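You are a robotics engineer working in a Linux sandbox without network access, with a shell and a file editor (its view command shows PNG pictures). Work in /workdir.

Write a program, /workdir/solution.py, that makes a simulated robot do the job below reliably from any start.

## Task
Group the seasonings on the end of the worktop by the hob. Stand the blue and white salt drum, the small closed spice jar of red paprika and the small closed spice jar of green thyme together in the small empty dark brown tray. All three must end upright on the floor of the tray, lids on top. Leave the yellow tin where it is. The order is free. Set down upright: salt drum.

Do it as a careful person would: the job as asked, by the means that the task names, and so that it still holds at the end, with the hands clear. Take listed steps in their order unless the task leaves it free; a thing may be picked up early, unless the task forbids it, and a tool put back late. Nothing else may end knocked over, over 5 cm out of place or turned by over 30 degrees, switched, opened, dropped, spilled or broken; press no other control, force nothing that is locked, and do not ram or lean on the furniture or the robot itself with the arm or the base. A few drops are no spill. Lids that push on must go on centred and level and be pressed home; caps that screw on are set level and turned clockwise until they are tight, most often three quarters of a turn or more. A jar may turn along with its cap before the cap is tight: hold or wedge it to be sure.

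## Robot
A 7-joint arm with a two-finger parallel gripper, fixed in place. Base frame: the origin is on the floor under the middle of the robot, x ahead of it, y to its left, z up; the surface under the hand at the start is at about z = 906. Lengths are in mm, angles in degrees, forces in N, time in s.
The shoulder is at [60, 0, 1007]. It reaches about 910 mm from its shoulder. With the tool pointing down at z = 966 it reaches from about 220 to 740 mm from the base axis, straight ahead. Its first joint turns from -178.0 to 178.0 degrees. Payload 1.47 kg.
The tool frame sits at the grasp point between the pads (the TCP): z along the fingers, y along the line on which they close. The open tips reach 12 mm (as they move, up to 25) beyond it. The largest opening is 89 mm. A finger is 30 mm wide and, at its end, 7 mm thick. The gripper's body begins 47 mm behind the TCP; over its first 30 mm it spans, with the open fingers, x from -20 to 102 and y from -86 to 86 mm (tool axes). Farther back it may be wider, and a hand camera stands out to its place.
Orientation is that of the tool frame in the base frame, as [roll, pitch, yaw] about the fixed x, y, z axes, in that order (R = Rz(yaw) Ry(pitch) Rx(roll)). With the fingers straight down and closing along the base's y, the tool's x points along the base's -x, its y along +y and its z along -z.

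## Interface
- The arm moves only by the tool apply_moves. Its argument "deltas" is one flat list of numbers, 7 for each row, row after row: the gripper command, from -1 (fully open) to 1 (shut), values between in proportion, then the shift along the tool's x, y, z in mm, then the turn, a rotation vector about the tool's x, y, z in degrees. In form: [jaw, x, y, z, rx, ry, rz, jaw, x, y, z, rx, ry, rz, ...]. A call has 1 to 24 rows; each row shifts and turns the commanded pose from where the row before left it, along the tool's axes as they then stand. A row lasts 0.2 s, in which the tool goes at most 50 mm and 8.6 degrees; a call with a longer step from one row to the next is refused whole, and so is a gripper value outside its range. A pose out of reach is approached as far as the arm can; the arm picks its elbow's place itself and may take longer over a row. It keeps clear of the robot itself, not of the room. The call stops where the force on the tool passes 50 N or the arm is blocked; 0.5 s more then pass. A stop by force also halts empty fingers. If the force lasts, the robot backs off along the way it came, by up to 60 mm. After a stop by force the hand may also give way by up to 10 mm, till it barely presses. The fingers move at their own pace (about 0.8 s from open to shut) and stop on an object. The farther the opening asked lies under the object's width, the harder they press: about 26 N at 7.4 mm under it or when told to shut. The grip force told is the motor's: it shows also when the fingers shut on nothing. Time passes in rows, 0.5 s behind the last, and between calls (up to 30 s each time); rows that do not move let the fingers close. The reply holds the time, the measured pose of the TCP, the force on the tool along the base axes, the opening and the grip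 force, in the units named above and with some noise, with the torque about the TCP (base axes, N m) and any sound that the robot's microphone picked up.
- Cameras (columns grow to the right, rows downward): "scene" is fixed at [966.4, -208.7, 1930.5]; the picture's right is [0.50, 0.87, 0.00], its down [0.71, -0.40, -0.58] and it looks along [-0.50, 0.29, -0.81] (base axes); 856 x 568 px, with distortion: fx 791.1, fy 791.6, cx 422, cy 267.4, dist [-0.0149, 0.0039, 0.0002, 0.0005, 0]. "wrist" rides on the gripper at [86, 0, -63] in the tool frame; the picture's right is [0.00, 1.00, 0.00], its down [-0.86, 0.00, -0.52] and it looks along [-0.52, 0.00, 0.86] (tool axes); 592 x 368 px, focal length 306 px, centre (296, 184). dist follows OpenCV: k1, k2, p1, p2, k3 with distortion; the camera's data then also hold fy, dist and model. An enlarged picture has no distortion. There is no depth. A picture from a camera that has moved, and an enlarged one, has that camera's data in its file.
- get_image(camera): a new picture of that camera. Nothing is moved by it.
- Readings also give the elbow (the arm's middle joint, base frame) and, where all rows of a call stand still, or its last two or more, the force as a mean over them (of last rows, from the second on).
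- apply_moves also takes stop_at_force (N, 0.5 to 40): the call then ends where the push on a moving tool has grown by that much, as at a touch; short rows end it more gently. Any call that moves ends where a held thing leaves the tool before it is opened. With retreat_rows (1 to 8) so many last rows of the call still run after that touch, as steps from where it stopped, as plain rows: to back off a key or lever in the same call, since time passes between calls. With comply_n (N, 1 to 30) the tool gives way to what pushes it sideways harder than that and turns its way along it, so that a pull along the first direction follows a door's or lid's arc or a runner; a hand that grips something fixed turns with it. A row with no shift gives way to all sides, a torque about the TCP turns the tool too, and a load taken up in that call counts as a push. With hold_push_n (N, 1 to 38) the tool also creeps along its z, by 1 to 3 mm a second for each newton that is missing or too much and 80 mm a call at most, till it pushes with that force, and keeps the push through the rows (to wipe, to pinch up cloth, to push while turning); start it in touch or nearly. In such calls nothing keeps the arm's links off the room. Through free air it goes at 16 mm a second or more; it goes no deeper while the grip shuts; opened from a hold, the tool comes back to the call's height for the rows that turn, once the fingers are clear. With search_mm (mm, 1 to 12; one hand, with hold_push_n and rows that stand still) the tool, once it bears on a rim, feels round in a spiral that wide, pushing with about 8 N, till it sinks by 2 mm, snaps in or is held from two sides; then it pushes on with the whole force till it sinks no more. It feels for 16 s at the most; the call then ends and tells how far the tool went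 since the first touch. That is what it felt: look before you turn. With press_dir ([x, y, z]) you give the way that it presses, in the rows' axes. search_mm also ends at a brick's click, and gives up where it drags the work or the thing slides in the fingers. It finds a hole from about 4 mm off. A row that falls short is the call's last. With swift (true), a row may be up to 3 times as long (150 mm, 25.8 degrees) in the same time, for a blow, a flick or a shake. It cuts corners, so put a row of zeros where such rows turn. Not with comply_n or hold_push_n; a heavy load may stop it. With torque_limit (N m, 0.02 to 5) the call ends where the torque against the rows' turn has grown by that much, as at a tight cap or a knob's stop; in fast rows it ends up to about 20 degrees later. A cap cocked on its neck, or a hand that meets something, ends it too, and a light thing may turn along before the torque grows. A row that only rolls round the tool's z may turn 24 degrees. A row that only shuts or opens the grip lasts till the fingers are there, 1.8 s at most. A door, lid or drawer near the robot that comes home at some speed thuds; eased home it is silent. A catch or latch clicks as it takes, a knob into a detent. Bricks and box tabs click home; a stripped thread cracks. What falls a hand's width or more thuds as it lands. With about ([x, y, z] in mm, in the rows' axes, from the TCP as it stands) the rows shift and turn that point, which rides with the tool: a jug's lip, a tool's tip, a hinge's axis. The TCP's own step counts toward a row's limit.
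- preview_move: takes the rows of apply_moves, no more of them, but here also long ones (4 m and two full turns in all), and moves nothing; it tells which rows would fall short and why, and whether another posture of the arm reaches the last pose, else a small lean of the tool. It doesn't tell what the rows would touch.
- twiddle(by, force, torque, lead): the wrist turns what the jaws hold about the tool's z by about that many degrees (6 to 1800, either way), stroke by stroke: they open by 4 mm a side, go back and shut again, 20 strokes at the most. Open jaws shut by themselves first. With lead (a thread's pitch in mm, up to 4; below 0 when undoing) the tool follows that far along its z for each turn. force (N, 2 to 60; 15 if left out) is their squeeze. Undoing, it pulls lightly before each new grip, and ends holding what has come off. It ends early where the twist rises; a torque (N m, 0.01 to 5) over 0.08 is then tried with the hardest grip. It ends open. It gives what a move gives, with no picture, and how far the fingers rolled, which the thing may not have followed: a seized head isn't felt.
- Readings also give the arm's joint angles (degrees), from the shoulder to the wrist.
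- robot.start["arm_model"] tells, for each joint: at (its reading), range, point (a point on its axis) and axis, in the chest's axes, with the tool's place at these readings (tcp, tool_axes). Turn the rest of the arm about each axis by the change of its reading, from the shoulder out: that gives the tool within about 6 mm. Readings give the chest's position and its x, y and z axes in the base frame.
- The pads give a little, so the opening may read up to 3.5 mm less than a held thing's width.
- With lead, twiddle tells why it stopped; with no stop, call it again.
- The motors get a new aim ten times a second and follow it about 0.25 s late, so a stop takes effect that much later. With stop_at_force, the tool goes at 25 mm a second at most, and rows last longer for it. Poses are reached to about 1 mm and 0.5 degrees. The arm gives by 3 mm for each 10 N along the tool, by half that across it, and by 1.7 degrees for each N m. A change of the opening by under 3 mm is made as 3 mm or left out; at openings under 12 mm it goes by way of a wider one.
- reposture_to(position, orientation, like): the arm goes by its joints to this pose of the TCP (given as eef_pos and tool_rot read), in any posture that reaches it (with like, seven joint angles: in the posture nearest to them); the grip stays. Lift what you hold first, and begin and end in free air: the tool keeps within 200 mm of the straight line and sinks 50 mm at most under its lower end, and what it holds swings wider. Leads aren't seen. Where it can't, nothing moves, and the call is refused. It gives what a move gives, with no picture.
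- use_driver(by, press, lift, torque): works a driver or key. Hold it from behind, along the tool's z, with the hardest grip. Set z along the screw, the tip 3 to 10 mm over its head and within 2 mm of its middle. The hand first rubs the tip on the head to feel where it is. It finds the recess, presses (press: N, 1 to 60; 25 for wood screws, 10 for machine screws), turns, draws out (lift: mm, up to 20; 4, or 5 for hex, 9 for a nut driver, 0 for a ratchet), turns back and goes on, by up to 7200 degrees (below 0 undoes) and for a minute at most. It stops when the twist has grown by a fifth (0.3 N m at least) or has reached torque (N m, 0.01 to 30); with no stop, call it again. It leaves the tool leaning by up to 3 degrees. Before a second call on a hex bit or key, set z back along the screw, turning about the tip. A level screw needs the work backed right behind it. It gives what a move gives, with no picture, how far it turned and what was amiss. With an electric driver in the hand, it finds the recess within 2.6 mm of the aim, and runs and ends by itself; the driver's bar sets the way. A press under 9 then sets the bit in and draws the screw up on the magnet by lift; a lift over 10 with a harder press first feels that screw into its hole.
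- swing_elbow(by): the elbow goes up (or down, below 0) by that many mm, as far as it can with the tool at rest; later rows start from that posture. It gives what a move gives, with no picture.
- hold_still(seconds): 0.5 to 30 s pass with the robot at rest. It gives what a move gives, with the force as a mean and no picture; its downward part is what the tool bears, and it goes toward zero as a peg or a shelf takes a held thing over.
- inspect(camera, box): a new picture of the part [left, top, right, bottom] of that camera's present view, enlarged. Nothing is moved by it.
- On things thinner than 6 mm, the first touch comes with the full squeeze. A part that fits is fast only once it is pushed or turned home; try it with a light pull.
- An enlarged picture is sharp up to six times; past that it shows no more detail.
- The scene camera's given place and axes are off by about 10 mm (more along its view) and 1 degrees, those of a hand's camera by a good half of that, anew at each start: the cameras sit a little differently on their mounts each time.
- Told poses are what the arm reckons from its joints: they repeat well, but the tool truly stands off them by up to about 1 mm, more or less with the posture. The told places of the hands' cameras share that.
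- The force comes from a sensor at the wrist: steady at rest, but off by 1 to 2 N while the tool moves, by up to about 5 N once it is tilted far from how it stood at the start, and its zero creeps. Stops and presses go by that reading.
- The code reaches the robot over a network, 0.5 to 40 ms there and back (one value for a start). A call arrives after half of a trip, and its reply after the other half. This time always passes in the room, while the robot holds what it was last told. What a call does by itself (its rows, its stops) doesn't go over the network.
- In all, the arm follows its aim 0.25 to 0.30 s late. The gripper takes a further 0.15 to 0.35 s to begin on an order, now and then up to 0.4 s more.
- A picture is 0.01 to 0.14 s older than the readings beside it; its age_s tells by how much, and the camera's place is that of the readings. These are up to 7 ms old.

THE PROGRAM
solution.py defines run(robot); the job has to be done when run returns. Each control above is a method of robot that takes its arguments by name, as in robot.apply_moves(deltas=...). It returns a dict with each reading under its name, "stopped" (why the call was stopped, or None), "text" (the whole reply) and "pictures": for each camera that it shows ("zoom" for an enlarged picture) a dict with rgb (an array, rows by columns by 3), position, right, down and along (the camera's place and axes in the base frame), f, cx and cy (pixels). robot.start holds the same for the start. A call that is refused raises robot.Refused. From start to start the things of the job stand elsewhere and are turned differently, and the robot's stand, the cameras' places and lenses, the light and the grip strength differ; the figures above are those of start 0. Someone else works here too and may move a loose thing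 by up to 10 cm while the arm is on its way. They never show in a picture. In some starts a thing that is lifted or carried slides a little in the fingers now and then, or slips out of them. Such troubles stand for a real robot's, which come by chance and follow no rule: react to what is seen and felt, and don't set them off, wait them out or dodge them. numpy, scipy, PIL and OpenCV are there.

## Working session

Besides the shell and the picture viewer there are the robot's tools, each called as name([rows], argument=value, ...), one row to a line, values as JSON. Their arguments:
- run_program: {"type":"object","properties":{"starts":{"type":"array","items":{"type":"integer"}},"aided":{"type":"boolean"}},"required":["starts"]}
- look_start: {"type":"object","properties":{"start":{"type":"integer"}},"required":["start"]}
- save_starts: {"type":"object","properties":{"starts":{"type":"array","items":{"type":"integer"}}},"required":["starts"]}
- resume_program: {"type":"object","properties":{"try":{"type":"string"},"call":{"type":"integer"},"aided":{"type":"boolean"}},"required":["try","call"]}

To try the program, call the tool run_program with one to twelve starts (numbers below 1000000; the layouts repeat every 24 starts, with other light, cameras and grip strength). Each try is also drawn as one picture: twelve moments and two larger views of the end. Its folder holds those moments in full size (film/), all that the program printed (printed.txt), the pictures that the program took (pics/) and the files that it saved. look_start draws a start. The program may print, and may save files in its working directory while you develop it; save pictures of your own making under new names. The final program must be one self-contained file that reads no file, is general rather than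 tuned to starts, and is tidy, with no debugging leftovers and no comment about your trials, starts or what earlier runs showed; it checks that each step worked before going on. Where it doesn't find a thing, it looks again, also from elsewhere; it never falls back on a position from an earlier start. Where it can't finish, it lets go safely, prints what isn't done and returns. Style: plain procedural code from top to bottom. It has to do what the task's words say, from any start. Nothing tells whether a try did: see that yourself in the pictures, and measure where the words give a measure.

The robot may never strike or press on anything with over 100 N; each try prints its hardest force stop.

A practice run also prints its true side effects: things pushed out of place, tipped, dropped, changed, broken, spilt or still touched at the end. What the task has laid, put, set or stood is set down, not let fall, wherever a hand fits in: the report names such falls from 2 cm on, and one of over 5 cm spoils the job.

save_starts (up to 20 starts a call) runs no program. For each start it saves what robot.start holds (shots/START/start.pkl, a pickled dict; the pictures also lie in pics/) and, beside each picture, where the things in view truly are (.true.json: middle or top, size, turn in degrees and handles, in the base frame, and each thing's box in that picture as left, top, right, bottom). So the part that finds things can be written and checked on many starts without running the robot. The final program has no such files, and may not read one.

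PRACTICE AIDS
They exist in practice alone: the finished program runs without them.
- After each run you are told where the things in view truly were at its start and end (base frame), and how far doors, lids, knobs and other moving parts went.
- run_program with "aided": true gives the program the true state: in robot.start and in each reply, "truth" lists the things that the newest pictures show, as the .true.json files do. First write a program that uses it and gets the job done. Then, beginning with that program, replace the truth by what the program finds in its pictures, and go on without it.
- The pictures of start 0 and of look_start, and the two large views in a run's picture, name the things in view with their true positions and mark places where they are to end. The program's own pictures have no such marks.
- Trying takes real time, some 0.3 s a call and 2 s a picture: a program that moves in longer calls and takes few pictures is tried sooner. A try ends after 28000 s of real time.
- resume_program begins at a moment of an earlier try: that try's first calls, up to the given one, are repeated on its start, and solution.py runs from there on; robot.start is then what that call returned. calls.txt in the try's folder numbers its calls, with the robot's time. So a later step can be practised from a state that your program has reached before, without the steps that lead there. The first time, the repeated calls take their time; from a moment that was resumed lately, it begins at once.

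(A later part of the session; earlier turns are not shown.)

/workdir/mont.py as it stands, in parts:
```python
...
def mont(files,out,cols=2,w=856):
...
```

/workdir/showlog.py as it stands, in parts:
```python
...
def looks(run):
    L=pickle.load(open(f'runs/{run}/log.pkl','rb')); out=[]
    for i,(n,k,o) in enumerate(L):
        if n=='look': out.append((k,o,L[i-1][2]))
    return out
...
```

```bash
cd /workdir && for s in 1 3 4 5 7 9 10 11 12 13; do echo "== $s"; grep -E "MOVED|TROUBLE|STOP|held|Error|Trace" runs/005_start$s/out.txt | grep -v "the push on" | cut -c1-230; done
```

```text
== 1
   held paprika [ 0.6 -0.  16.6] 0 [ 0.   0.  17.5  0. ] [-0.1, 0.0, -1.4] 40.0 54.2
   held paprika [ 0.3 -0.8 16.6] 1 [ 0.6 -0.  16.6  0. ] [-0.2, 0.0, -1.2] 40.0 57.6
   STOP apply_moves stopped in row 10: the force on the tool changed by as much as was asked; the commanded pose now lies on the row's line, as far along as the tool got 61.6 [174.5, 402.0, 968.6] [-0.1, 0.0, 0.2] 40.0
   held paprika [ 0.3  0.3 16.6] 0 [ 0.3 -0.8 16.6  0. ] [-0.1, 0.0, 0.2] 40.0 61.6
   held thyme [ 0.6 -0.4  7. ] 0 [  1.6   0.    7.3 -12. ] [-0.2, 0.4, -1.2] 40.0 84.5
   held thyme [ 0.6 -0.3  7.1] 0 [  0.6  -0.4   7.  -12. ] [0.2, 0.4, -1.4] 40.0 87.7
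   STOP apply_moves stopped in row 10: the force on the tool changed by as much as was asked; the commanded pose now lies on the row's line, as far along as the tool got 91.9 [140.0, 436.7, 958.9] [-0.1, 0.4, -0.1] 40.0
   held thyme [ 1.1 -0.6  6.8] 0 [  0.6  -0.3   7.1 -12. ] [-0.1, 0.4, -0.1] 40.0 91.9
   held salt [ 0.9  0.1 26.4] 0 [ 0.   0.  22.5  0. ] [-0.2, 0.1, -5.8] 67.9 112.5
   held salt [ 0.7  0.3 25.8] 0 [ 0.9  0.1 26.4  0. ] [-0.3, -0.1, -5.7] 67.9 113.6
   held salt [ 0.4  0.6 26.5] 0 [ 0.7  0.3 25.8  0. ] [-0.3, -0.2, -5.5] 67.9 122.4
   STOP apply_moves stopped in row 11: the force on the tool changed by as much as was asked; the commanded pose now lies on the row's line, as far along as the tool got 126.8 [112.3, 373.2, 992.6] [-0.4, -0.1, -5.2] 67.9
   held salt [ 0.4  0.  25.6] 0 [ 0.4  0.6 26.5  0. ] [-0.4, -0.1, -5.2] 67.9 126.8
== 3
   held paprika [-0.4  0.1 59.6] 0 [ 0.   0.  17.5  0. ] [-0.2, 0.2, -0.3] 35.1 56.0
   held paprika [ 0.1 -0.  60. ] 0 [-0.4  0.1 59.6  0. ] [-0.2, 0.5, -1.2] 35.1 58.0
   held paprika [ 0.3 -0.4 60.3] 0 [ 0.1 -0.  60.   0. ] [-0.2, 0.3, -1.1] 35.1 62.0
   STOP apply_moves stopped in row 11: the force on the tool changed by as much as was asked; the commanded pose now lies on the row's line, as far along as the tool got 66.3 [519.9, 213.7, 1011.5] [0.1, 0.5, 0.1] 35.1
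   held paprika [ 0.1  0.2 59.5] 0 [ 0.3 -0.4 60.3  0. ] [0.1, 0.5, 0.1] 35.1 66.3
   held thyme [-1.8 -0.2  6.9] 1 [-1.6  0.   7.3 12. ] [-0.3, 0.2, -1.5] 39.5 83.0
   held thyme [-1.6 -0.3  7.1] 0 [-1.8 -0.2  6.9 12. ] [-0.2, 0.4, -1.1] 39.5 86.7
   STOP apply_moves stopped in row 11: the force on the tool changed by as much as was asked; the commanded pose now lies on the row's line, as far along as the tool got 91.0 [520.5, 262.7, 959.1] [0.1, 0.1, 0.4] 39.5
   held thyme [-2.2  0.4  6.8] 0 [-1.6 -0.3  7.1 12. ] [0.1, 0.1, 0.4] 39.5 91.0
   MOVED salt [747. 140. 962.   0.   0.] {'name': 'blue salt drum', 'centre': [703.0, 107.0, 962.0], 'size': [70.0, 70.0, 125.0], 'yaw': -52.0, 'tilt': 0, 'foot_top_z': [900.0, 1025.0]} 104.4
   held salt [-5.9 -0.2 31.1] 0 [-6.8  0.  31.8 12. ] [-1.1, 0.0, -5.5] 68.0 116.5
   held salt [-5.9  0.  31.9] 1 [-5.9 -0.2 31.1 12. ] [-0.6, 0.1, -5.5] 68.0 122.2
   STOP apply_moves stopped in row 11: the force on the tool changed by as much as was asked; the commanded pose now lies on the row's line, as far along as the tool got 126.5 [584.4, 243.9, 998.8] [-0.3, 0.4, -4.1] 68.0
   held salt [-6.2  0.  32.2] 0 [-5.9  0.  31.9 12. ] [-0.3, 0.4, -4.1] 68.0 126.5
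== 4
   held paprika [-3.2 -0.2 16.1] 0 [-3.6  0.  17.1 12. ] [0.5, 0.2, -1.5] 39.6 58.0
   held paprika [-3.4  0.  16.5] 0 [-3.2 -0.2 16.1 12. ] [0.3, -0.4, -1.6] 39.6 65.9
   STOP apply_moves stopped in row 11: the force on the tool changed by as much as was asked; the commanded pose now lies on the row's line, as far along as the tool got 70.2 [469.0, -172.8, 968.1] [0.1, 0.0, 0.0] 39.6
   held paprika [-3.3 -0.1 15.8] 1 [-3.4  0.  16.5 12. ] [0.1, 0.0, 0.0] 39.6 70.2
   held thyme [2.  0.3 6.9] 0 [  1.6   0.    7.3 -12. ] [0.2, 0.2, -1.2] 39.6 87.6
   held thyme [2.1 0.4 7.1] 0 [  2.    0.3   6.9 -12. ] [0.3, 0.0, -1.1] 39.6 91.8
   STOP apply_moves stopped in row 9: the force on the tool changed by as much as was asked; the commanded pose now lies on the row's line, as far along as the tool got 95.8 [470.5, -125.2, 959.5] [-0.1, 0.3, 0.1] 39.6
   held thyme [ 2.4 -0.4  7.2] 0 [  2.1   0.4   7.1 -12. ] [-0.1, 0.3, 0.1] 39.6 95.8
   MOVED salt [ 543. -271.  962.    0.    0.] {'name': 'blue salt drum', 'centre': [502.0, -300.0, 962.0], 'size': [70.0, 70.0, 125.0], 'yaw': 82.0, 'tilt': 0, 'foot_top_z': [900.0, 1025.0]} 111.4
   held salt [ 1.1  0.5 23.5] 0 [ 0.   0.  22.5  0. ] [0.0, 0.3, -5.8] 70.8 125.2
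   held salt [ 0.8  0.  24.4] 0 [ 1.1  0.5 23.5  0. ] [-0.1, -0.3, -5.7] 70.4 132.1
   STOP apply_moves stopped in row 11: the force on the tool changed by as much as was asked; the commanded pose now lies on the row's line, as far along as the tool got 136.3 [406.2, -147.2, 990.4] [0.0, 0.1, -5.8] 70.4
   held salt [ 0.2  0.2 23.4] 0 [ 0.8  0.  24.4  0. ] [0.0, 0.1, -5.8] 70.4 136.3
== 5
   held paprika [-0. -0. 17.] 0 [ 0.   0.  17.5  0. ] [0.5, -0.1, -1.3] 40.0 42.9
   held paprika [-0.2 -0.2 17.1] 0 [-0. -0. 17.  0.] [0.5, -0.1, -1.4] 40.0 46.0
   STOP apply_moves stopped in row 11: the force on the tool changed by as much as was asked; the commanded pose now lies on the row's line, as far along as the tool got 50.3 [472.0, 45.7, 968.9] [0.3, -0.1, 0.2] 40.0
   held paprika [-0.3  0.1 16.9] 0 [-0.2 -0.2 17.1  0. ] [0.3, -0.1, 0.2] 40.0 50.3
   held thyme [ 8.1  0.4 39.1] 2 [  1.6   0.    7.3 -12. ] [0.4, 0.2, -1.5] 38.7 72.3
   held thyme [ 8.1  0.1 39.1] 2 [  8.1   0.4  39.1 -12. ] [0.6, -0.1, -1.4] 38.7 74.2
   held thyme [ 9.6 -0.5 43.8] 0 [  8.1   0.1  39.1 -12. ] [0.8, 0.2, -1.3] 36.4 82.1
   STOP apply_moves stopped in row 11: the force on the tool changed by as much as was asked; the commanded pose now lies on the row's line, as far along as the tool got 86.3 [503.7, 81.4, 996.0] [0.9, -0.1, 0.0] 36.4
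   held thyme [ 8.5 -0.  43.2] 0 [  9.6  -0.5  43.8 -12. ] [0.9, -0.1, 0.0] 36.4 86.3
   held salt [-0.6  0.2 24.6] 1 [ 0.   0.  22.5  0. ] [0.7, 0.1, -5.9] 69.2 105.3
   held salt [-0.2  1.1 24.3] 0 [-0.6  0.2 24.6  0. ] [0.6, 0.0, -6.0] 69.2 111.0
   STOP apply_moves stopped in row 10: the force on the tool changed by as much as was asked; the commanded pose now lies on the row's line, as far along as the tool got 115.2 [438.2, 108.0, 991.4] [0.4, 0.0, -5.6] 69.2
   held salt [-0.1  0.2 24.4] 0 [-0.2  1.1 24.3  0. ] [0.4, 0.0, -5.6] 69.2 115.2
== 7
   held paprika [ 0.7 -0.2 17.6] 1 [ 0.   0.  17.5  0. ] [0.1, -0.1, -1.1] 40.0 53.2
   held paprika [ 0.1  0.2 18.1] 0 [ 0.7 -0.2 17.6  0. ] [0.2, 0.0, -1.2] 40.0 57.7
   STOP apply_moves stopped in row 11: the force on the tool changed by as much as was asked; the commanded pose now lies on the row's line, as far along as the tool got 62.0 [202.8, 435.6, 969.2] [0.2, -0.1, 0.4] 40.0
   held paprika [ 0.5  0.  17.2] 0 [ 0.1  0.2 18.1  0. ] [0.2, -0.1, 0.4] 40.0 62.0
   held thyme [-1.5 -0.5  7.7] 0 [-1.6  0.   7.3 12. ] [0.2, -0.1, -1.0] 39.6 86.5
   held thyme [-4.1 -0.3 14.4] 1 [-1.5 -0.5  7.7 12. ] [0.2, 0.0, -1.0] 39.6 94.5
   STOP apply_moves stopped in row 11: the force on the tool changed by as much as was asked; the commanded pose now lies on the row's line, as far along as the tool got 98.6 [175.1, 395.6, 966.4] [0.2, -0.2, 0.3] 39.6
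   held thyme [-4.1 -0.3 13.9] 0 [-4.1 -0.3 14.4 12. ] [0.2, -0.2, 0.3] 39.6 98.6
   held salt [ 5.4  0.3 31.1] 0 [  6.8   0.   31.8 -12. ] [0.5, -0.2, -5.1] 68.1 122.1
   held salt [ 5.7  0.3 31.6] 0 [  5.4   0.3  31.1 -12. ] [0.5, -0.2, -5.3] 68.1 128.2
   STOP apply_moves stopped in row 11: the force on the tool changed by as much as was asked; the commanded pose now lies on the row's line, as far along as the tool got 132.4 [135.5, 453.3, 998.6] [0.3, -0.1, -4.7] 68.1
   held salt [ 5.6 -0.  31.1] 0 [  5.7   0.3  31.6 -12. ] [0.3, -0.1, -4.7] 68.1 132.4
== 9
   held paprika [ 1.  -0.  17.9] 1 [ 0.   0.  17.5  0. ] [-0.4, 0.3, -1.6] 40.2 51.6
   held paprika [ 0.3  0.2 16.9] 1 [ 1.  -0.  17.9  0. ] [-0.2, 0.4, -1.6] 40.2 56.4
   STOP apply_moves stopped in row 10: the force on the tool changed by as much as was asked; the commanded pose now lies on the row's line, as far along as the tool got 60.6 [457.2, 122.1, 968.4] [-0.4, 0.2, -0.1] 40.2
   held paprika [-0.2 -0.1 16.4] 1 [ 0.3  0.2 16.9  0. ] [-0.4, 0.2, -0.1] 40.2 60.6
   held thyme [-1.1 -0.6  7. ] 0 [-1.6  0.   7.3 12. ] [-0.3, 0.5, -1.7] 39.8 80.1
   held thyme [-2.5 -0.1  9.6] 0 [-1.1 -0.6  7.  12. ] [-0.3, 0.3, -1.5] 39.8 84.6
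   STOP apply_moves stopped in row 10: the force on the tool changed by as much as was asked; the commanded pose now lies on the row's line, as far along as the tool got 88.7 [424.2, 157.4, 961.9] [-0.2, 0.3, 0.2] 39.8
   held thyme [-2.2 -0.4  9.6] 0 [-2.5 -0.1  9.6 12. ] [-0.2, 0.3, 0.2] 39.8 88.7
   held salt [-7.2  0.9 31.5] 0 [-6.8  0.  31.8 12. ] [-0.2, 0.1, -6.2] 67.5 112.4
   held salt [-7.4  0.  33.9] 4 [-7.2  0.9 31.5 12. ] [0.2, 0.2, -5.6] 67.1 122.5
   STOP apply_moves stopped in row 10: the force on the tool changed by as much as was asked; the commanded pose now lies on the row's line, as far along as the tool got 126.6 [393.5, 96.1, 1002.6] [-0.4, -0.1, -5.4] 67.1
   held salt [-7.4 -0.2 33.8] 3 [-7.4  0.  33.9 12. ] [-0.4, -0.1, -5.4] 67.1 126.6
   MOVED salt [3.93070620e+02 9.60513427e+01 9.68200327e+02 2.97798922e+01
== 10
   held paprika [ 1.2  0.3 17.8] 0 [ 0.   0.  17.5  0. ] [-0.5, 0.0, -1.2] 39.9 45.6
   held paprika [ 1.   0.2 18.1] 0 [ 1.2  0.3 17.8  0. ] [-0.2, -0.2, -1.1] 39.9 49.9
   STOP apply_moves stopped in row 11: the force on the tool changed by as much as was asked; the commanded pose now lies on the row's line, as far along as the tool got 54.1 [488.5, 142.9, 969.3] [-0.2, -0.1, 0.2] 39.9
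   held paprika [ 0.9  0.3 17.3] 0 [ 1.   0.2 18.1  0. ] [-0.2, -0.1, 0.2] 39.9 54.1
   held thyme [0.3 0.3 7.4] 1 [  1.6   0.    7.3 -12. ] [-0.3, 0.1, -1.1] 39.9 72.6
   held thyme [1.4 0.7 7.8] 0 [  0.3   0.3   7.4 -12. ] [-0.4, 0.2, -1.0] 39.9 82.4
   STOP apply_moves stopped in row 11: the force on the tool changed by as much as was asked; the commanded pose now lies on the row's line, as far along as the tool got 86.6 [444.9, 118.8, 958.9] [-0.5, 0.0, 0.4] 39.9
   held thyme [1.2 0.1 6.8] 0 [  1.4   0.7   7.8 -12. ] [-0.5, 0.0, 0.4] 39.9 86.6
   held salt [ 0.1  0.3 23.3] 1 [ 0.   0.  22.5  0. ] [-0.2, 0.1, -5.4] 69.3 106.1
   held salt [ 1.1  0.  23.6] 0 [ 0.1  0.3 23.3  0. ] [-0.3, 0.1, -5.2] 69.3 112.6
   STOP apply_moves stopped in row 10: the force on the tool changed by as much as was asked; the commanded pose now lies on the row's line, as far along as the tool got 116.7 [435.9, 189.6, 990.7] [-0.2, -0.3, -4.7] 69.3
   held salt [ 0.5  0.2 23.7] 0 [ 1.1  0.  23.6  0. ] [-0.2, -0.3, -4.7] 69.3 116.7
== 11
   held paprika [-0.7  0.1 16.7] 0 [ 0.   0.  17.5  0. ] [0.3, 0.6, -1.3] 39.5 54.2
   held paprika [-0.3 -0.6 16.9] 0 [-0.7  0.1 16.7  0. ] [0.4, -0.1, -1.3] 39.5 57.6
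   STOP apply_moves stopped in row 9: the force on the tool changed by as much as was asked; the commanded pose now lies on the row's line, as far along as the tool got 61.5 [464.7, 194.7, 970.9] [0.3, 0.2, 0.6] 39.5
   held paprika [-0.3 -0.7 18.9] 0 [-0.3 -0.6 16.9  0. ] [0.3, 0.2, 0.6] 39.5 61.5
   held thyme [2.1 0.2 6.9] 1 [  1.6   0.    7.3 -12. ] [0.3, -0.7, -1.6] 39.9 82.2
   held thyme [ 2.8 -0.3  7.1] 0 [  2.1   0.2   6.9 -12. ] [0.8, -0.4, -1.5] 39.9 88.3
   STOP apply_moves stopped in row 10: the force on the tool changed by as much as was asked; the commanded pose now lies on the row's line, as far along as the tool got 92.5 [432.3, 230.6, 959.0] [0.7, -0.3, -0.1] 39.9
   held thyme [ 2.  -0.1  6.7] 0 [  2.8  -0.3   7.1 -12. ] [0.7, -0.3, -0.1] 39.9 92.5
   held salt [-1.5  0.1 24. ] 0 [ 0.   0.  22.5  0. ] [0.2, 0.2, -5.8] 69.2 109.7
   held salt [-0.3  0.2 25. ] 0 [-1.5  0.1 24.   0. ] [0.3, -0.1, -5.8] 69.2 110.8
   held salt [-1.3 -0.4 24.3] 0 [-0.3  0.2 25.   0. ] [0.5, 0.3, -5.7] 69.2 116.3
   STOP apply_moves stopped in row 11: the force on the tool changed by as much as was asked; the commanded pose now lies on the row's line, as far along as the tool got 120.6 [496.6, 256.0, 991.2] [0.5, 0.2, -4.9] 69.2
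   held salt [-1.2  0.2 24.2] 0 [-1.3 -0.4 24.3  0. ] [0.5, 0.2, -4.9] 69.2 120.6
== 12
   held paprika [ 0.1 -1.3 52.7] 2 [ 0.   0.  17.5  0. ] [0.2, 0.0, -1.2] 35.6 59.6
   held paprika [ 0.9 -1.7 52.6] 2 [ 0.1 -1.3 52.7  0. ] [0.2, 0.1, -1.0] 35.6 61.3
   held paprika [ 0.7 -1.4 52.2] 1 [ 0.9 -1.7 52.6  0. ] [0.3, 0.1, -1.1] 35.6 65.2
   STOP apply_moves stopped in row 10: the force on the tool changed by as much as was asked; the commanded pose now lies on the row's line, as far along as the tool got 69.4 [440.2, 140.9, 1003.8] [0.2, -0.1, 0.3] 35.6
   held paprika [ 1.  -0.7 51.8] 1 [ 0.7 -1.4 52.2  0. ] [0.2, -0.1, 0.3] 35.6 69.4
   held salt [ 0.7 -0.9 25.8] 0 [ 0.   0.  22.5  0. ] [0.0, 0.1, -5.7] 67.5 88.9
   held salt [-0.   0.1 25.3] 0 [ 0.7 -0.9 25.8  0. ] [0.2, -0.1, -5.3] 67.5 90.1
   held salt [ 0.8 -0.3 25.7] 0 [-0.   0.1 25.3  0. ] [0.2, 0.0, -5.3] 67.5 96.3
   STOP apply_moves stopped in row 10: the force on the tool changed by as much as was asked; the commanded pose now lies on the row's line, as far along as the tool got 100.4 [389.9, 189.9, 992.7] [0.2, 0.1, -5.3] 67.5
   held salt [-0.2  0.3 25.7] 0 [ 0.8 -0.3 25.7  0. ] [0.2, 0.1, -5.3] 67.5 100.4
Traceback (most recent call last):
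TypeError: 'NoneType' object is not subscriptable
== 13
   held paprika [-0.1 -0.2 17. ] 0 [ 0.   0.  17.5  0. ] [0.1, 0.2, -0.9] 39.6 55.2
   held paprika [ 0.   0.1 17. ] 0 [-0.1 -0.2 17.   0. ] [0.4, 0.3, -1.0] 39.6 59.9
   STOP apply_moves stopped in row 11: the force on the tool changed by as much as was asked; the commanded pose now lies on the row's line, as far along as the tool got 64.1 [474.5, 209.2, 968.9] [0.6, 0.3, 0.3] 39.6
   held paprika [-0.4 -0.3 16.9] 0 [ 0.   0.1 17.   0. ] [0.6, 0.3, 0.3] 39.6 64.1
   held thyme [-9.   0.3 47.5] 0 [-1.6  0.   7.3 12. ] [0.4, 0.0, -1.1] 35.5 101.3
   held thyme [-9.4  0.1 46.6] 0 [-9.   0.3 47.5 12. ] [0.3, -0.2, -1.0] 35.5 103.2
   STOP apply_moves stopped in row 6: the held thing left the tool; the commanded pose is now the measured one 105.3 [567.8, 284.5, 1037.7] [0.5, -0.1, 0.3] 24.8
TROUBLE a move was stopped: stopped in row 6: the held thing left the tool; the commanded pose is now the measured one 105.3
   MOVED thyme [648. 302. 947.   0.   0.] {'name': 'thyme spice jar', 'centre': [622.0, 297.0, 947.0], 'size': [40.0, 40.0, 95.0], 'yaw': -141.0, 'tilt': 0, 'foot_top_z': [900.0, 995.0]} 106.8
   held thyme [-1.1  0.6  6.9] 1 [-1.6  0.   7.3 12. ] [0.4, -0.3, -0.9] 40.0 124.2
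   held thyme [-0.9  0.   7.2] 1 [-1.1  0.6  6.9 12. ] [0.4, 0.0, -0.7] 40.0 132.3
   STOP apply_moves stopped in row 10: the force on the tool changed by as much as was asked; the commanded pose now lies on the row's line, as far along as the tool got 136.4 [446.6, 249.4, 958.6] [0.3, -0.2, 0.5] 40.0
   held thyme [-0.8  0.   6.6] 0 [-0.9  0.   7.2 12. ] [0.3, -0.2, 0.5] 40.0 136.4
   held salt [-0.8  0.1 24.4] 1 [ 0.   0.  22.5  0. ] [0.3, -0.3, -5.2] 69.2 156.7
   held salt [-0.6  0.6 24.3] 0 [-0.8  0.1 24.4  0. ] [0.1, -0.2, -5.2] 69.2 157.9
   held salt [-1.4  0.3 29.2] 1 [-0.6  0.6 24.3  0. ] [0.1, -0.4, -5.1] 67.7 167.5
   STOP apply_moves stopped in row 10: the force on the tool changed by as much as was asked; the commanded pose now lies on the row's line, as far along as the tool got 171.6 [403.4, 199.5, 995.9] [0.1, -0.3, -5.1] 67.7
   held salt [-0.7  0.1 28.9] 0 [-1.4  0.3 29.2  0. ] [0.1, -0.3, -5.1] 67.7 171.6
```

```bash
cd /workdir && cat kit.py showlog.py mont.py t2.py t1.py; cat runs/005_start13/out.txt | cut -c1-250
```

```text
import pickle, json, glob, numpy as np
def truth(s):
    T={}
    for c in('scene','wrist'):
        for t in json.load(open(f'shots/{s}/pics/000_{c}.true.json'))['things']:
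            if 'centre' in t: T[t['name']]=t
    return T
YAW={0:45,1:90,2:45,3:45,4:0,5:45,6:-90,7:90,8:45,9:45,10:45,11:45,12:45,13:45,14:45,15:45,16:45,17:45}
KN={1:(-15,355),9:(311,262)}
def R2(a):
    a=np.radians(a); return np.array([[np.cos(a),-np.sin(a)],[np.sin(a),np.cos(a)]])
def frame(s):
    # base = R k + t
    T=truth(s); R=R2(YAW[s])
    if 'front right ring knob' in T: t=np.array(T['front right ring knob']['centre'][:2])-R@[355,15]
    elif s==6: t=np.array([0,-375])-R@[475,-600]
    else: t=np.array(KN[s])-R@[355,15]
    return R,t
def start(s): return pickle.load(open(f'shots/{s}/start.pkl','rb'))
if __name__=='__main__':
  for s in YAW:
    R,t=frame(s); T=truth(s); d=start(s)
    k=lambda p: np.round(R.T@(np.array(p[:2])-t)).astype(int).tolist()
    print(s,'robot',k([0,0]),'hand',k(d['eef_pos']),'cam',k(d['pictures']['scene']['position']),{n[:5]:k(x['centre']) for n,x in T.items() if any(w in n for w in('drum','spice','condim','chic','tub'))}, (T['condiment tray']['yaw']-YAW[s])%180 if 'condiment tray' in T else None)
import pickle,cv2,sys,numpy as np
from mont import mont
def looks(run):
    L=pickle.load(open(f'runs/{run}/log.pkl','rb')); out=[]
    for i,(n,k,o) in enumerate(L):
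        if n=='look': out.append((k,o,L[i-1][2]))
    return out
if __name__=='__main__':
    ims=[]
    for i,(tag,st,r) in enumerate(looks(sys.argv[1])):
        im=r['pictures']['wrist']['rgb'][...,::-1].copy(); cv2.putText(im,f'{i} {tag}',(5,20),0,.7,(0,255,255),2); ims.append(im)
    mont(ims,'tmp/a.png',5,384)
import sys, cv2, numpy as np
def mont(files,out,cols=2,w=856):
    ims=[]
    for f in files:
        im=cv2.imread(f) if isinstance(f,str) else f
        im=cv2.resize(im,(w,int(im.shape[0]*w/im.shape[1])),interpolation=cv2.INTER_AREA)
        if isinstance(f,str): cv2.putText(im,f[-40:],(5,15),0,0.5,(0,255,255),1)
        ims.append(im)
    h=max(i.shape[0] for i in ims)
    ims=[np.pad(i,((0,h-i.shape[0]),(0,0),(0,0))) for i in ims]
    while len(ims)%cols: ims.append(np.zeros_like(ims[0]))
    cv2.imwrite(out,np.vstack([np.hstack(ims[i:i+cols]) for i in range(0,len(ims),cols)]))
if __name__=='__main__':
    mont(sys.argv[4:],sys.argv[1],int(sys.argv[2]),int(sys.argv[3]))
import kit, time
exec(open('parts/a_head.py').read()); exec(open('parts/b_plan.py').read())
NAMES={'blue salt drum':'salt','paprika spice jar':'paprika','thyme spice jar':'thyme','yellow chicory tin':'tin','white coarse salt tub':'tub'}
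def world_of(s):
    R,t=kit.frame(s); T=kit.truth(s)
    w={'worktop':np.r_[R@[250,-380]+t,kit.YAW[s]],'things':{},'placed':set(),'pose':np.array([400,0,1200,0,0.])}
    for n,k in NAMES.items():
        if n in T: w['things'][k]=np.r_[T[n]['centre'],0,0]
    w['things'].setdefault('tub',np.r_[R@[780,-75]+t,931,0,0]); w['things'].setdefault('tin',np.r_[R@[690,-280]+t,975,0,0])
    w['tray']=np.r_[T['condiment tray']['centre'][:2],T['condiment tray']['yaw']+90]
    return w
if __name__=='__main__':
  for s in range(18):
    if s==14: continue
    w=world_of(s)
    for n in WANTED:
        t0=time.time(); p=plan_transfer(w,n,tray_spots(w,n))
        if p is None: print(s,n,'NONE'); continue
        r=find_route(w,raised(n,p['grasp'],p['grip']),raised(n,p['place'],p['grip']),jaw_opening(n,0),n,p['grip'])
        w['things'][n]=held_pose(p['place'],p['grip']); w['placed'].add(n); w['pose']=p['place']
        print(s,n,round(p['cost'],1),p['grip'].round(),p['grasp'].round(),p['place'].round(),to_frame(w['tray'],w['things'][n]).round(1),len(r),round(max(x[2] for x in r)-p['grasp'][2]),round(time.time()-t0,1))
from kit import *
exec(open('parts/base0.py').read())
for s in YAW:
    R,t=frame(s); c=start(s)['pictures']['scene']; t0=time.time()
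    (sc,a,o),other=find_worktop([c])
    mid=o+rot2(a)@[250,200]
    print(s,round(sc,1),round(other,1),(a-YAW[s]+180)%360-180,(R.T@(mid-t)-[250,200]).round(),round(time.time()-t0,2))
[-41.1, -22.7, 23.9, 93.2, 9.5, 107.6, 129.4]
view [120. 200.] [ 512.  135. 1220. -133.    0.] -150 0.79
view [300. 280.] [ 576.  321. 1220.  -28.   40.] -60 0.79
view [180. 280.] [ 494.  233. 1220.  148.    0.] 120 0.71
view [180.  40.] [ 670.   69. 1220.   66.   40.] 60 0.56
paprika [ 0.  0. 18.  0.] [633.  60. 964.  50.   0.] 38.5
grip 39.6 28.1 [0.5, 0.2, 0.3] 53.2
   held paprika [-0.1 -0.2 17. ] 0 [ 0.   0.  17.5  0. ] [0.1, 0.2, -0.9] 39.6 55.2
   held paprika [ 0.   0.1 17. ] 0 [-0.1 -0.2 17.   0. ] [0.4, 0.3, -1.0] 39.6 59.9
   STOP apply_moves stopped in row 11: the force on the tool changed by as much as was asked; the commanded pose now lies on the row's line, as far along as the tool got 64.1 [474.5, 209.2, 968.9] [0.6, 0.3, 0.3] 39.6
touch True [ 0.3  0.3  0.4  0.  -0.2] [0.6, 0.3, 0.3]
   held paprika [-0.4 -0.3 16.9] 0 [ 0.   0.1 17.   0. ] [0.6, 0.3, 0.3] 39.6 64.1
margin 7.949673690173164 [13.1, -3.4, 13.3, 106.4, 0.8, 76.8, -23.8]
thyme [-2.  0.  7. 12.] [648. 302. 954.  10.  12.] 67.3
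grip 40.0 28.0 [0.2, -0.1, 0.5] 99.4
   held thyme [-9.   0.3 47.5] 0 [-1.6  0.   7.3 12. ] [0.4, 0.0, -1.1] 35.5 101.3
   held thyme [-9.4  0.1 46.6] 0 [-9.   0.3 47.5 12. ] [0.3, -0.2, -1.0] 35.5 103.2
   STOP apply_moves stopped in row 6: the held thing left the tool; the commanded pose is now the measured one 105.3 [567.8, 284.5, 1037.7] [0.5, -0.1, 0.3] 24.8
TROUBLE a move was stopped: stopped in row 6: the held thing left the tool; the commanded pose is now the measured one 105.3
   MOVED thyme [648. 302. 947.   0.   0.] {'name': 'thyme spice jar', 'centre': [622.0, 297.0, 947.0], 'size': [40.0, 40.0, 95.0], 'yaw': -141.0, 'tilt': 0, 'foot_top_z': [900.0, 995.0]} 106.8
thyme [-2.  0.  7. 12.] [622. 297. 954.   0.  12.] 109.9
grip 40.0 27.4 [0.2, -0.2, 0.6] 122.2
   held thyme [-1.1  0.6  6.9] 1 [-1.6  0.   7.3 12. ] [0.4, -0.3, -0.9] 40.0 124.2
   held thyme [-0.9  0.   7.2] 1 [-1.1  0.6  6.9 12. ] [0.4, 0.0, -0.7] 40.0 132.3
   STOP apply_moves stopped in row 10: the force on the tool changed by as much as was asked; the commanded pose now lies on the row's line, as far along as the tool got 136.4 [446.6, 249.4, 958.6] [0.3, -0.2, 0.5] 40.0
touch True [ 0.8  0.3 -0.1  0.2 -0.2] [0.3, -0.2, 0.5]
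   held thyme [-0.8  0.   6.6] 0 [-0.9  0.   7.2 12. ] [0.3, -0.2, 0.5] 40.0 136.4
margin 8.467306315609772 [23.9, -7.4, 15.8, 113.7, -10.1, 71.2, 82.5]
salt [ 0.  0. 22.  0.] [620. 163. 984. -20.   0.] 140.1
grip 69.2 27.7 [-1.4, 0.1, 4.4] 155.0
   held salt [-0.8  0.1 24.4] 1 [ 0.   0.  22.5  0. ] [0.3, -0.3, -5.2] 69.2 156.7
   held salt [-0.6  0.6 24.3] 0 [-0.8  0.1 24.4  0. ] [0.1, -0.2, -5.2] 69.2 157.9
   held salt [-1.4  0.3 29.2] 1 [-0.6  0.6 24.3  0. ] [0.1, -0.4, -5.1] 67.7 167.5
   STOP apply_moves stopped in row 10: the force on the tool changed by as much as was asked; the commanded pose now lies on the row's line, as far along as the tool got 171.6 [403.4, 199.5, 995.9] [0.1, -0.3, -5.1] 67.7
touch True [ 0.1 -0.   0.2  0.1  0.1] [0.1, -0.3, -5.1]
   held salt [-0.7  0.1 28.9] 0 [-1.4  0.3 29.2  0. ] [0.1, -0.3, -5.1] 67.7 171.6
margin 12.121232386444177 [23.2, -16.1, 5.9, 114.8, 1.6, 81.1, -11.4]
view [ 60. 120.] [ 516.   71. 1150.   39.   20.] 30 1.0
view [ 60. 280.] [ 403.  184. 1150.  118.    0.] 90 1.0
```

```bash
cd /workdir && python3 showlog.py 005_start13 && python3 -c "
from showlog import looks
L=looks('005_start13'); t,st,r=L[0]; print(r.keys()); print({k:(v if k!='rgb' else v.shape) for k,v in r['pictures']['wrist'].items()}); print(r['truth'][:3]); print(st)"
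```

```text
dict_keys(['stopped', 'text', 'taken', 'truth', 'pictures'])
{'position': array([ 452.2,   72.6, 1284.5]), 'right': array([-7.263e-01,  6.873e-01,  4.000e-04]), 'down': array([0.5884, 0.6215, 0.5171]), 'along': array([ 0.3553,  0.3758, -0.8558]), 'f': 305.5, 'cx': 296.0, 'cy': 184.0, 'age_s': 0.021, 'rgb': (368, 592, 3)}
[{'name': 'blue salt drum', 'centre': [620.0, 163.0, 962.0], 'size': [70.0, 70.0, 125.0], 'yaw': -108.0, 'tilt': 0, 'foot_top_z': [900.0, 1025.0]}, {'name': 'condiment tray', 'top': [424.0, 213.0, 904.0], 'size': [104.0, 144.0], 'yaw': -66.0}, {'name': 'paprika spice jar', 'centre': [633.0, 60.0, 947.0], 'size': [40.0, 40.0, 95.0], 'yaw': -52.0, 'tilt': 0, 'foot_top_z': [900.0, 995.0]}]
{'pose': array([ 5.12300000e+02,  1.34600000e+02,  1.22030000e+03, -1.33400000e+02,
       -3.53112504e-31]), 'held': None, 'axes': array([[-6.87087511e-01, -7.26574671e-01, -8.89797345e-17],
       [-7.26574671e-01,  6.87087511e-01,  8.41439521e-17],
       [-6.16297582e-33,  1.22464680e-16, -1.00000000e+00]]), 'width': 88.7, 'worktop': array([576.23262395, -89.54587145,  47.        ])}
```

View /workdir/tmp/a.png

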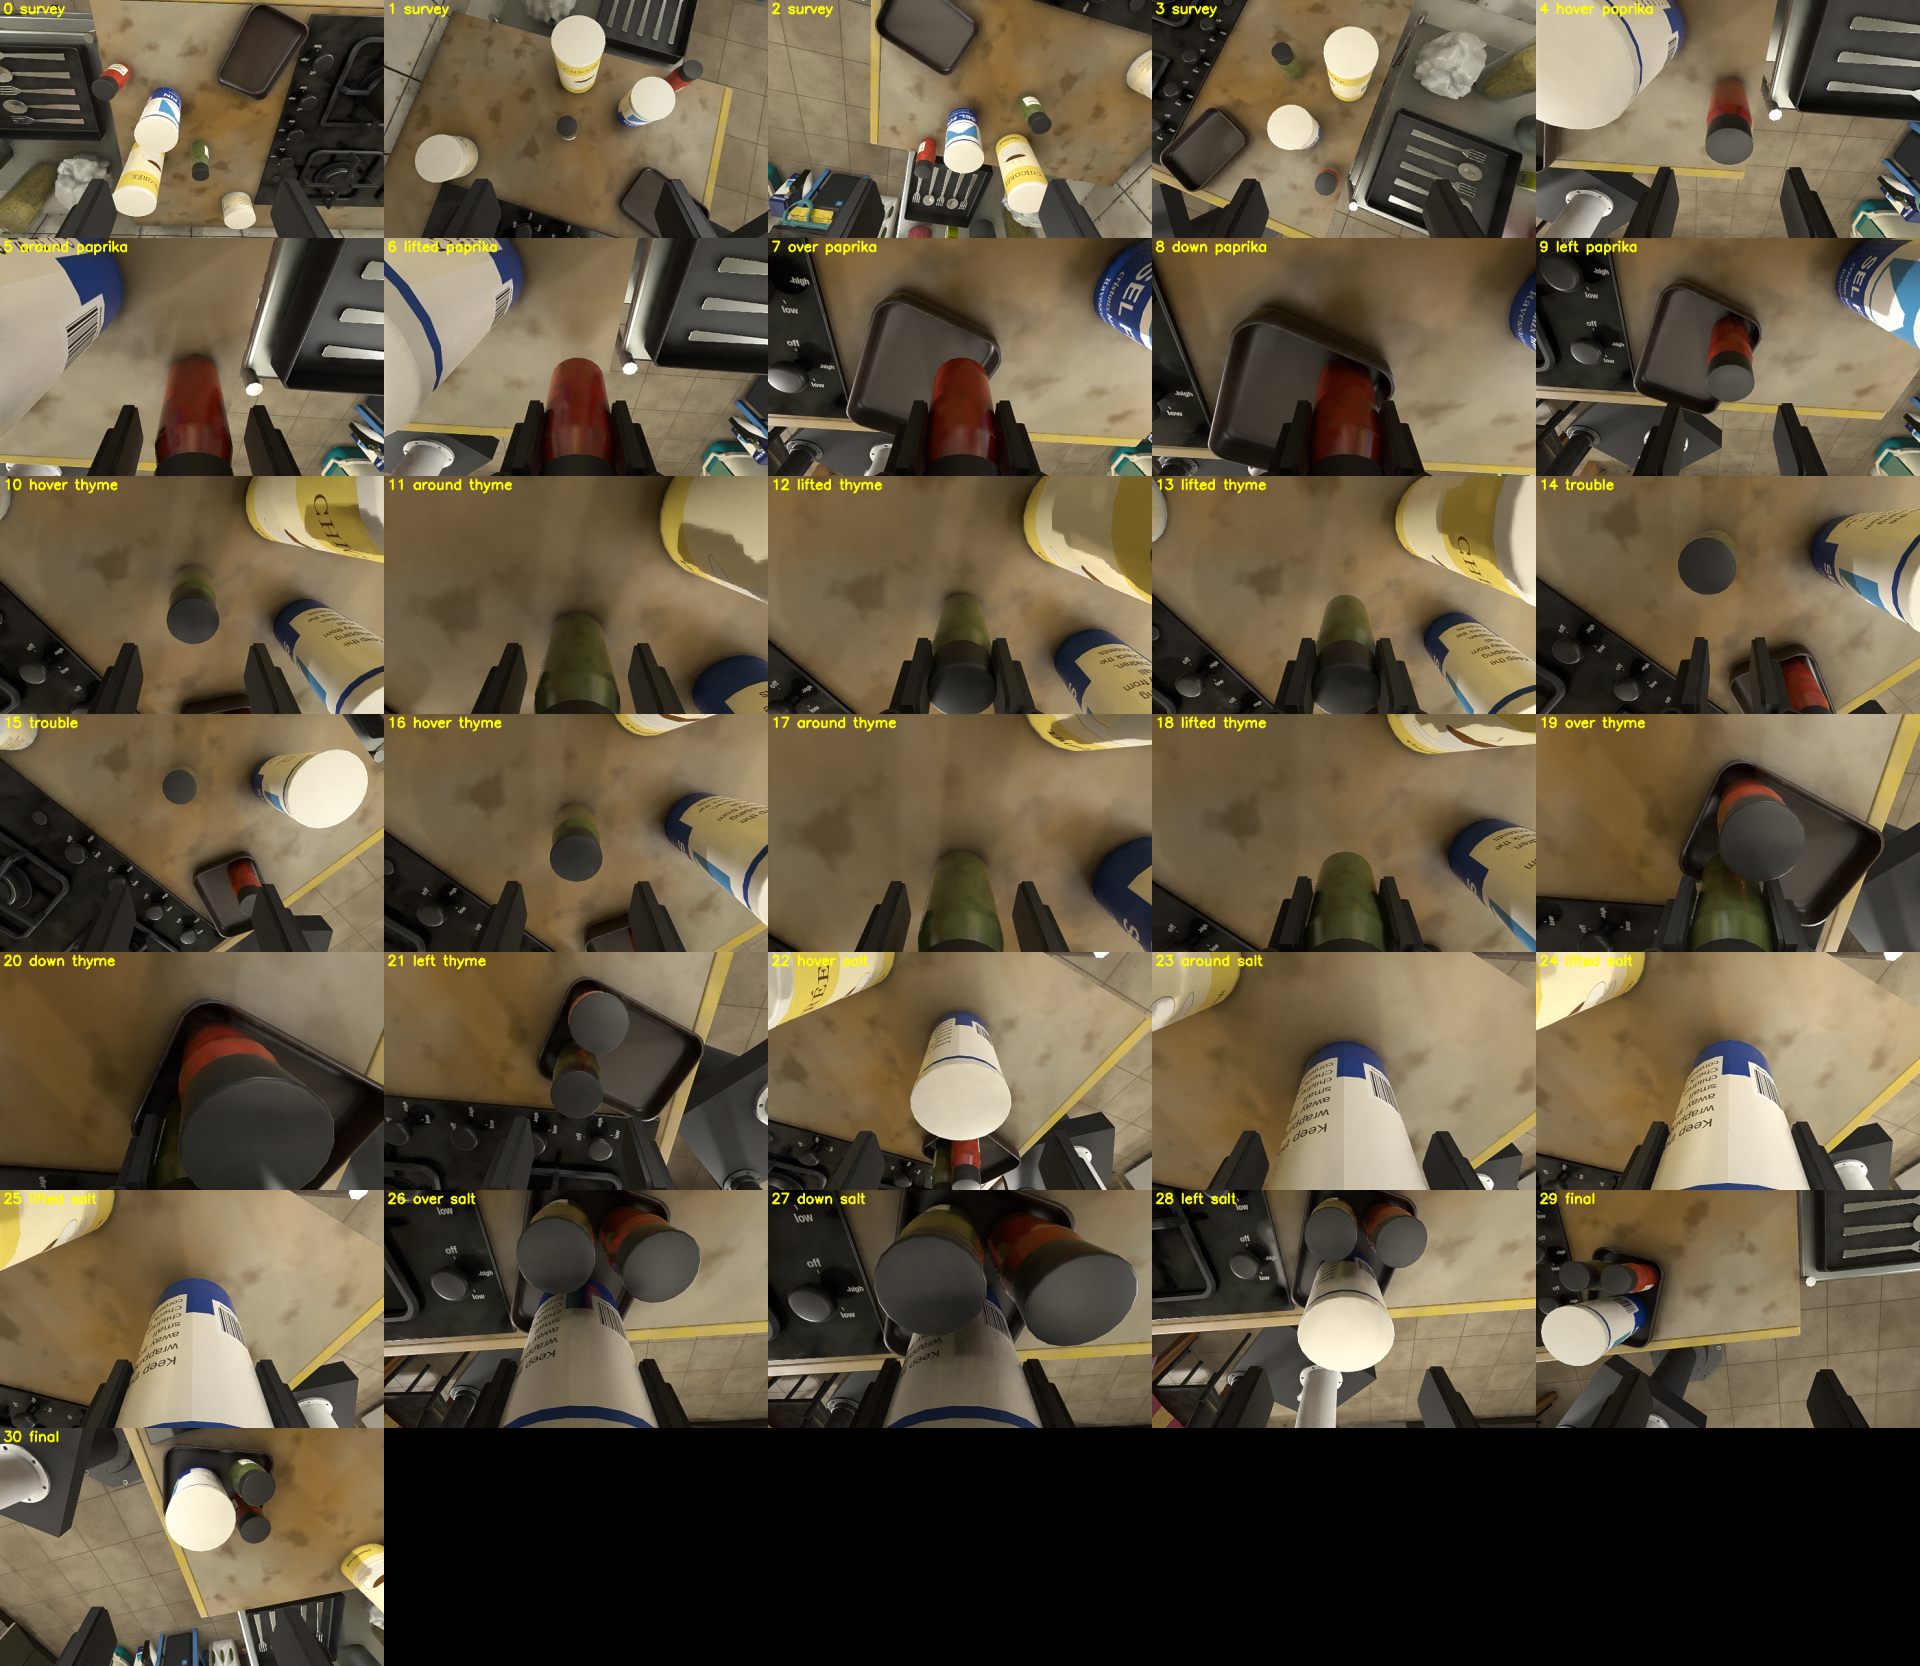

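```bash
cd /workdir && cat > data.py <<'E'
import pickle,glob,os,numpy as np
from showlog import looks
NAMES={'blue salt drum':'salt','paprika spice jar':'paprika','thyme spice jar':'thyme','yellow chicory tin':'tin','white coarse salt tub':'tub'}
RUNS=['004_start0','005_start1','005_start3','005_start4','005_start5','004_start6','005_start7','004_start8','005_start9','005_start10','005_start11','005_start12','005_start13']
def true_state(r):
    T={}
    for t in r['truth']:
        if t['name'] in NAMES: T[NAMES[t['name']]]=np.r_[t['centre'],0,t['tilt']].astype(float)
        if t['name']=='condiment tray' and 'centre' in t: T['tray']=np.r_[t['centre'][:2],t['yaw']+90].astype(float)
    return T
E
python3 - <<'E'
from data import *
import cv2
from mont import mont
L=looks('005_start13')
def crop(i,x0,y0,x1,y1):
    im=L[i][2]['pictures']['wrist']['rgb'][y0:y1,x0:x1,::-1]
    im=(255*(im/255.)**0.7).astype('u1')
    return cv2.resize(im,None,fx=4,fy=4,interpolation=cv2.INTER_CUBIC)
mont([crop(0,320,0,500,160),crop(0,125,80,305,240),crop(2,330,110,510,270),crop(3,0,150,180,310),crop(9,130,60,370,273),crop(16,200,100,400,278)],'tmp/a.png',3,640)
print([t for t in L[0][2]['truth']])
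E
```

```text
[{'name': 'blue salt drum', 'centre': [620.0, 163.0, 962.0], 'size': [70.0, 70.0, 125.0], 'yaw': -108.0, 'tilt': 0, 'foot_top_z': [900.0, 1025.0]}, {'name': 'condiment tray', 'top': [424.0, 213.0, 904.0], 'size': [104.0, 144.0], 'yaw': -66.0}, {'name': 'paprika spice jar', 'centre': [633.0, 60.0, 947.0], 'size': [40.0, 40.0, 95.0], 'yaw': -52.0, 'tilt': 0, 'foot_top_z': [900.0, 995.0]}, {'name': 'thyme spice jar', 'centre': [648.0, 302.0, 947.0], 'size': [40.0, 40.0, 95.0], 'yaw': -135.0, 'tilt': 0, 'foot_top_z': [900.0, 995.0]}, {'name': 'condiment tray', 'centre': [424.0, 213.0, 912.0], 'size': [110.0, 150.0, 25.0], 'yaw': -66.0, 'tilt': 0, 'foot_top_z': [900.0, 925.0]}, {'name': 'yellow chicory tin', 'centre': [749.0, 227.0, 975.0], 'size': [82.0, 82.0, 150.0], 'yaw': -95.0, 'tilt': 0, 'foot_top_z': [900.0, 1050.0]}, {'name': 'front right ring knob', 'centre': [346.0, 297.0, 922.0], 'handles': [[346.0, 297.0, 926.0]], 'moves': 'turns', 'axis': [0.0, 0.0, -1.0], 'pivot': [346.0, 297.0, 906.0], 'now': 0.0, 'shut_open': [0.0, 160.0]}, {'name': 'front left ring knob', 'centre': [403.0, 354.0, 922.0], 'handles': [[403.0, 354.0, 926.0]], 'moves': 'turns', 'axis': [0.0, 0.0, -1.0], 'pivot': [403.0, 354.0, 906.0], 'now': 0.0, 'shut_open': [0.0, 160.0]}, {'name': 'moka pot lid', 'centre': [279.0, 435.0, 1122.0], 'handles': [[279.0, 435.0, 1133.0]], 'moves': 'turns', 'axis': [0.71, 0.71, 0.0], 'pivot': [312.0, 402.0, 1120.0], 'now': -0.0, 'shut_open': [0.0, 100.0]}, {'name': 'moka pot top', 'centre': [295.0, 419.0, 1068.0], 'size': [135.0, 86.0, 100.0], 'yaw': -45.0, 'tilt': 0, 'foot_top_z': [1018.0, 1118.0]}, {'name': 'back right ring knob', 'centre': [460.0, 410.0, 922.0], 'handles': [[460.0, 410.0, 926.0]], 'moves': 'turns', 'axis': [0.0, 0.0, -1.0], 'pivot':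 [460.0, 410.0, 906.0], 'now': 0.0, 'shut_open': [0.0, 160.0]}, {'name': 'back left ring knob', 'centre': [516.0, 467.0, 922.0], 'handles': [[516.0, 467.0, 926.0]], 'moves': 'turns', 'axis': [0.0, 0.0, -1.0], 'pivot': [516.0, 467.0, 906.0], 'now': 0.0, 'shut_open': [0.0, 160.0]}]
```

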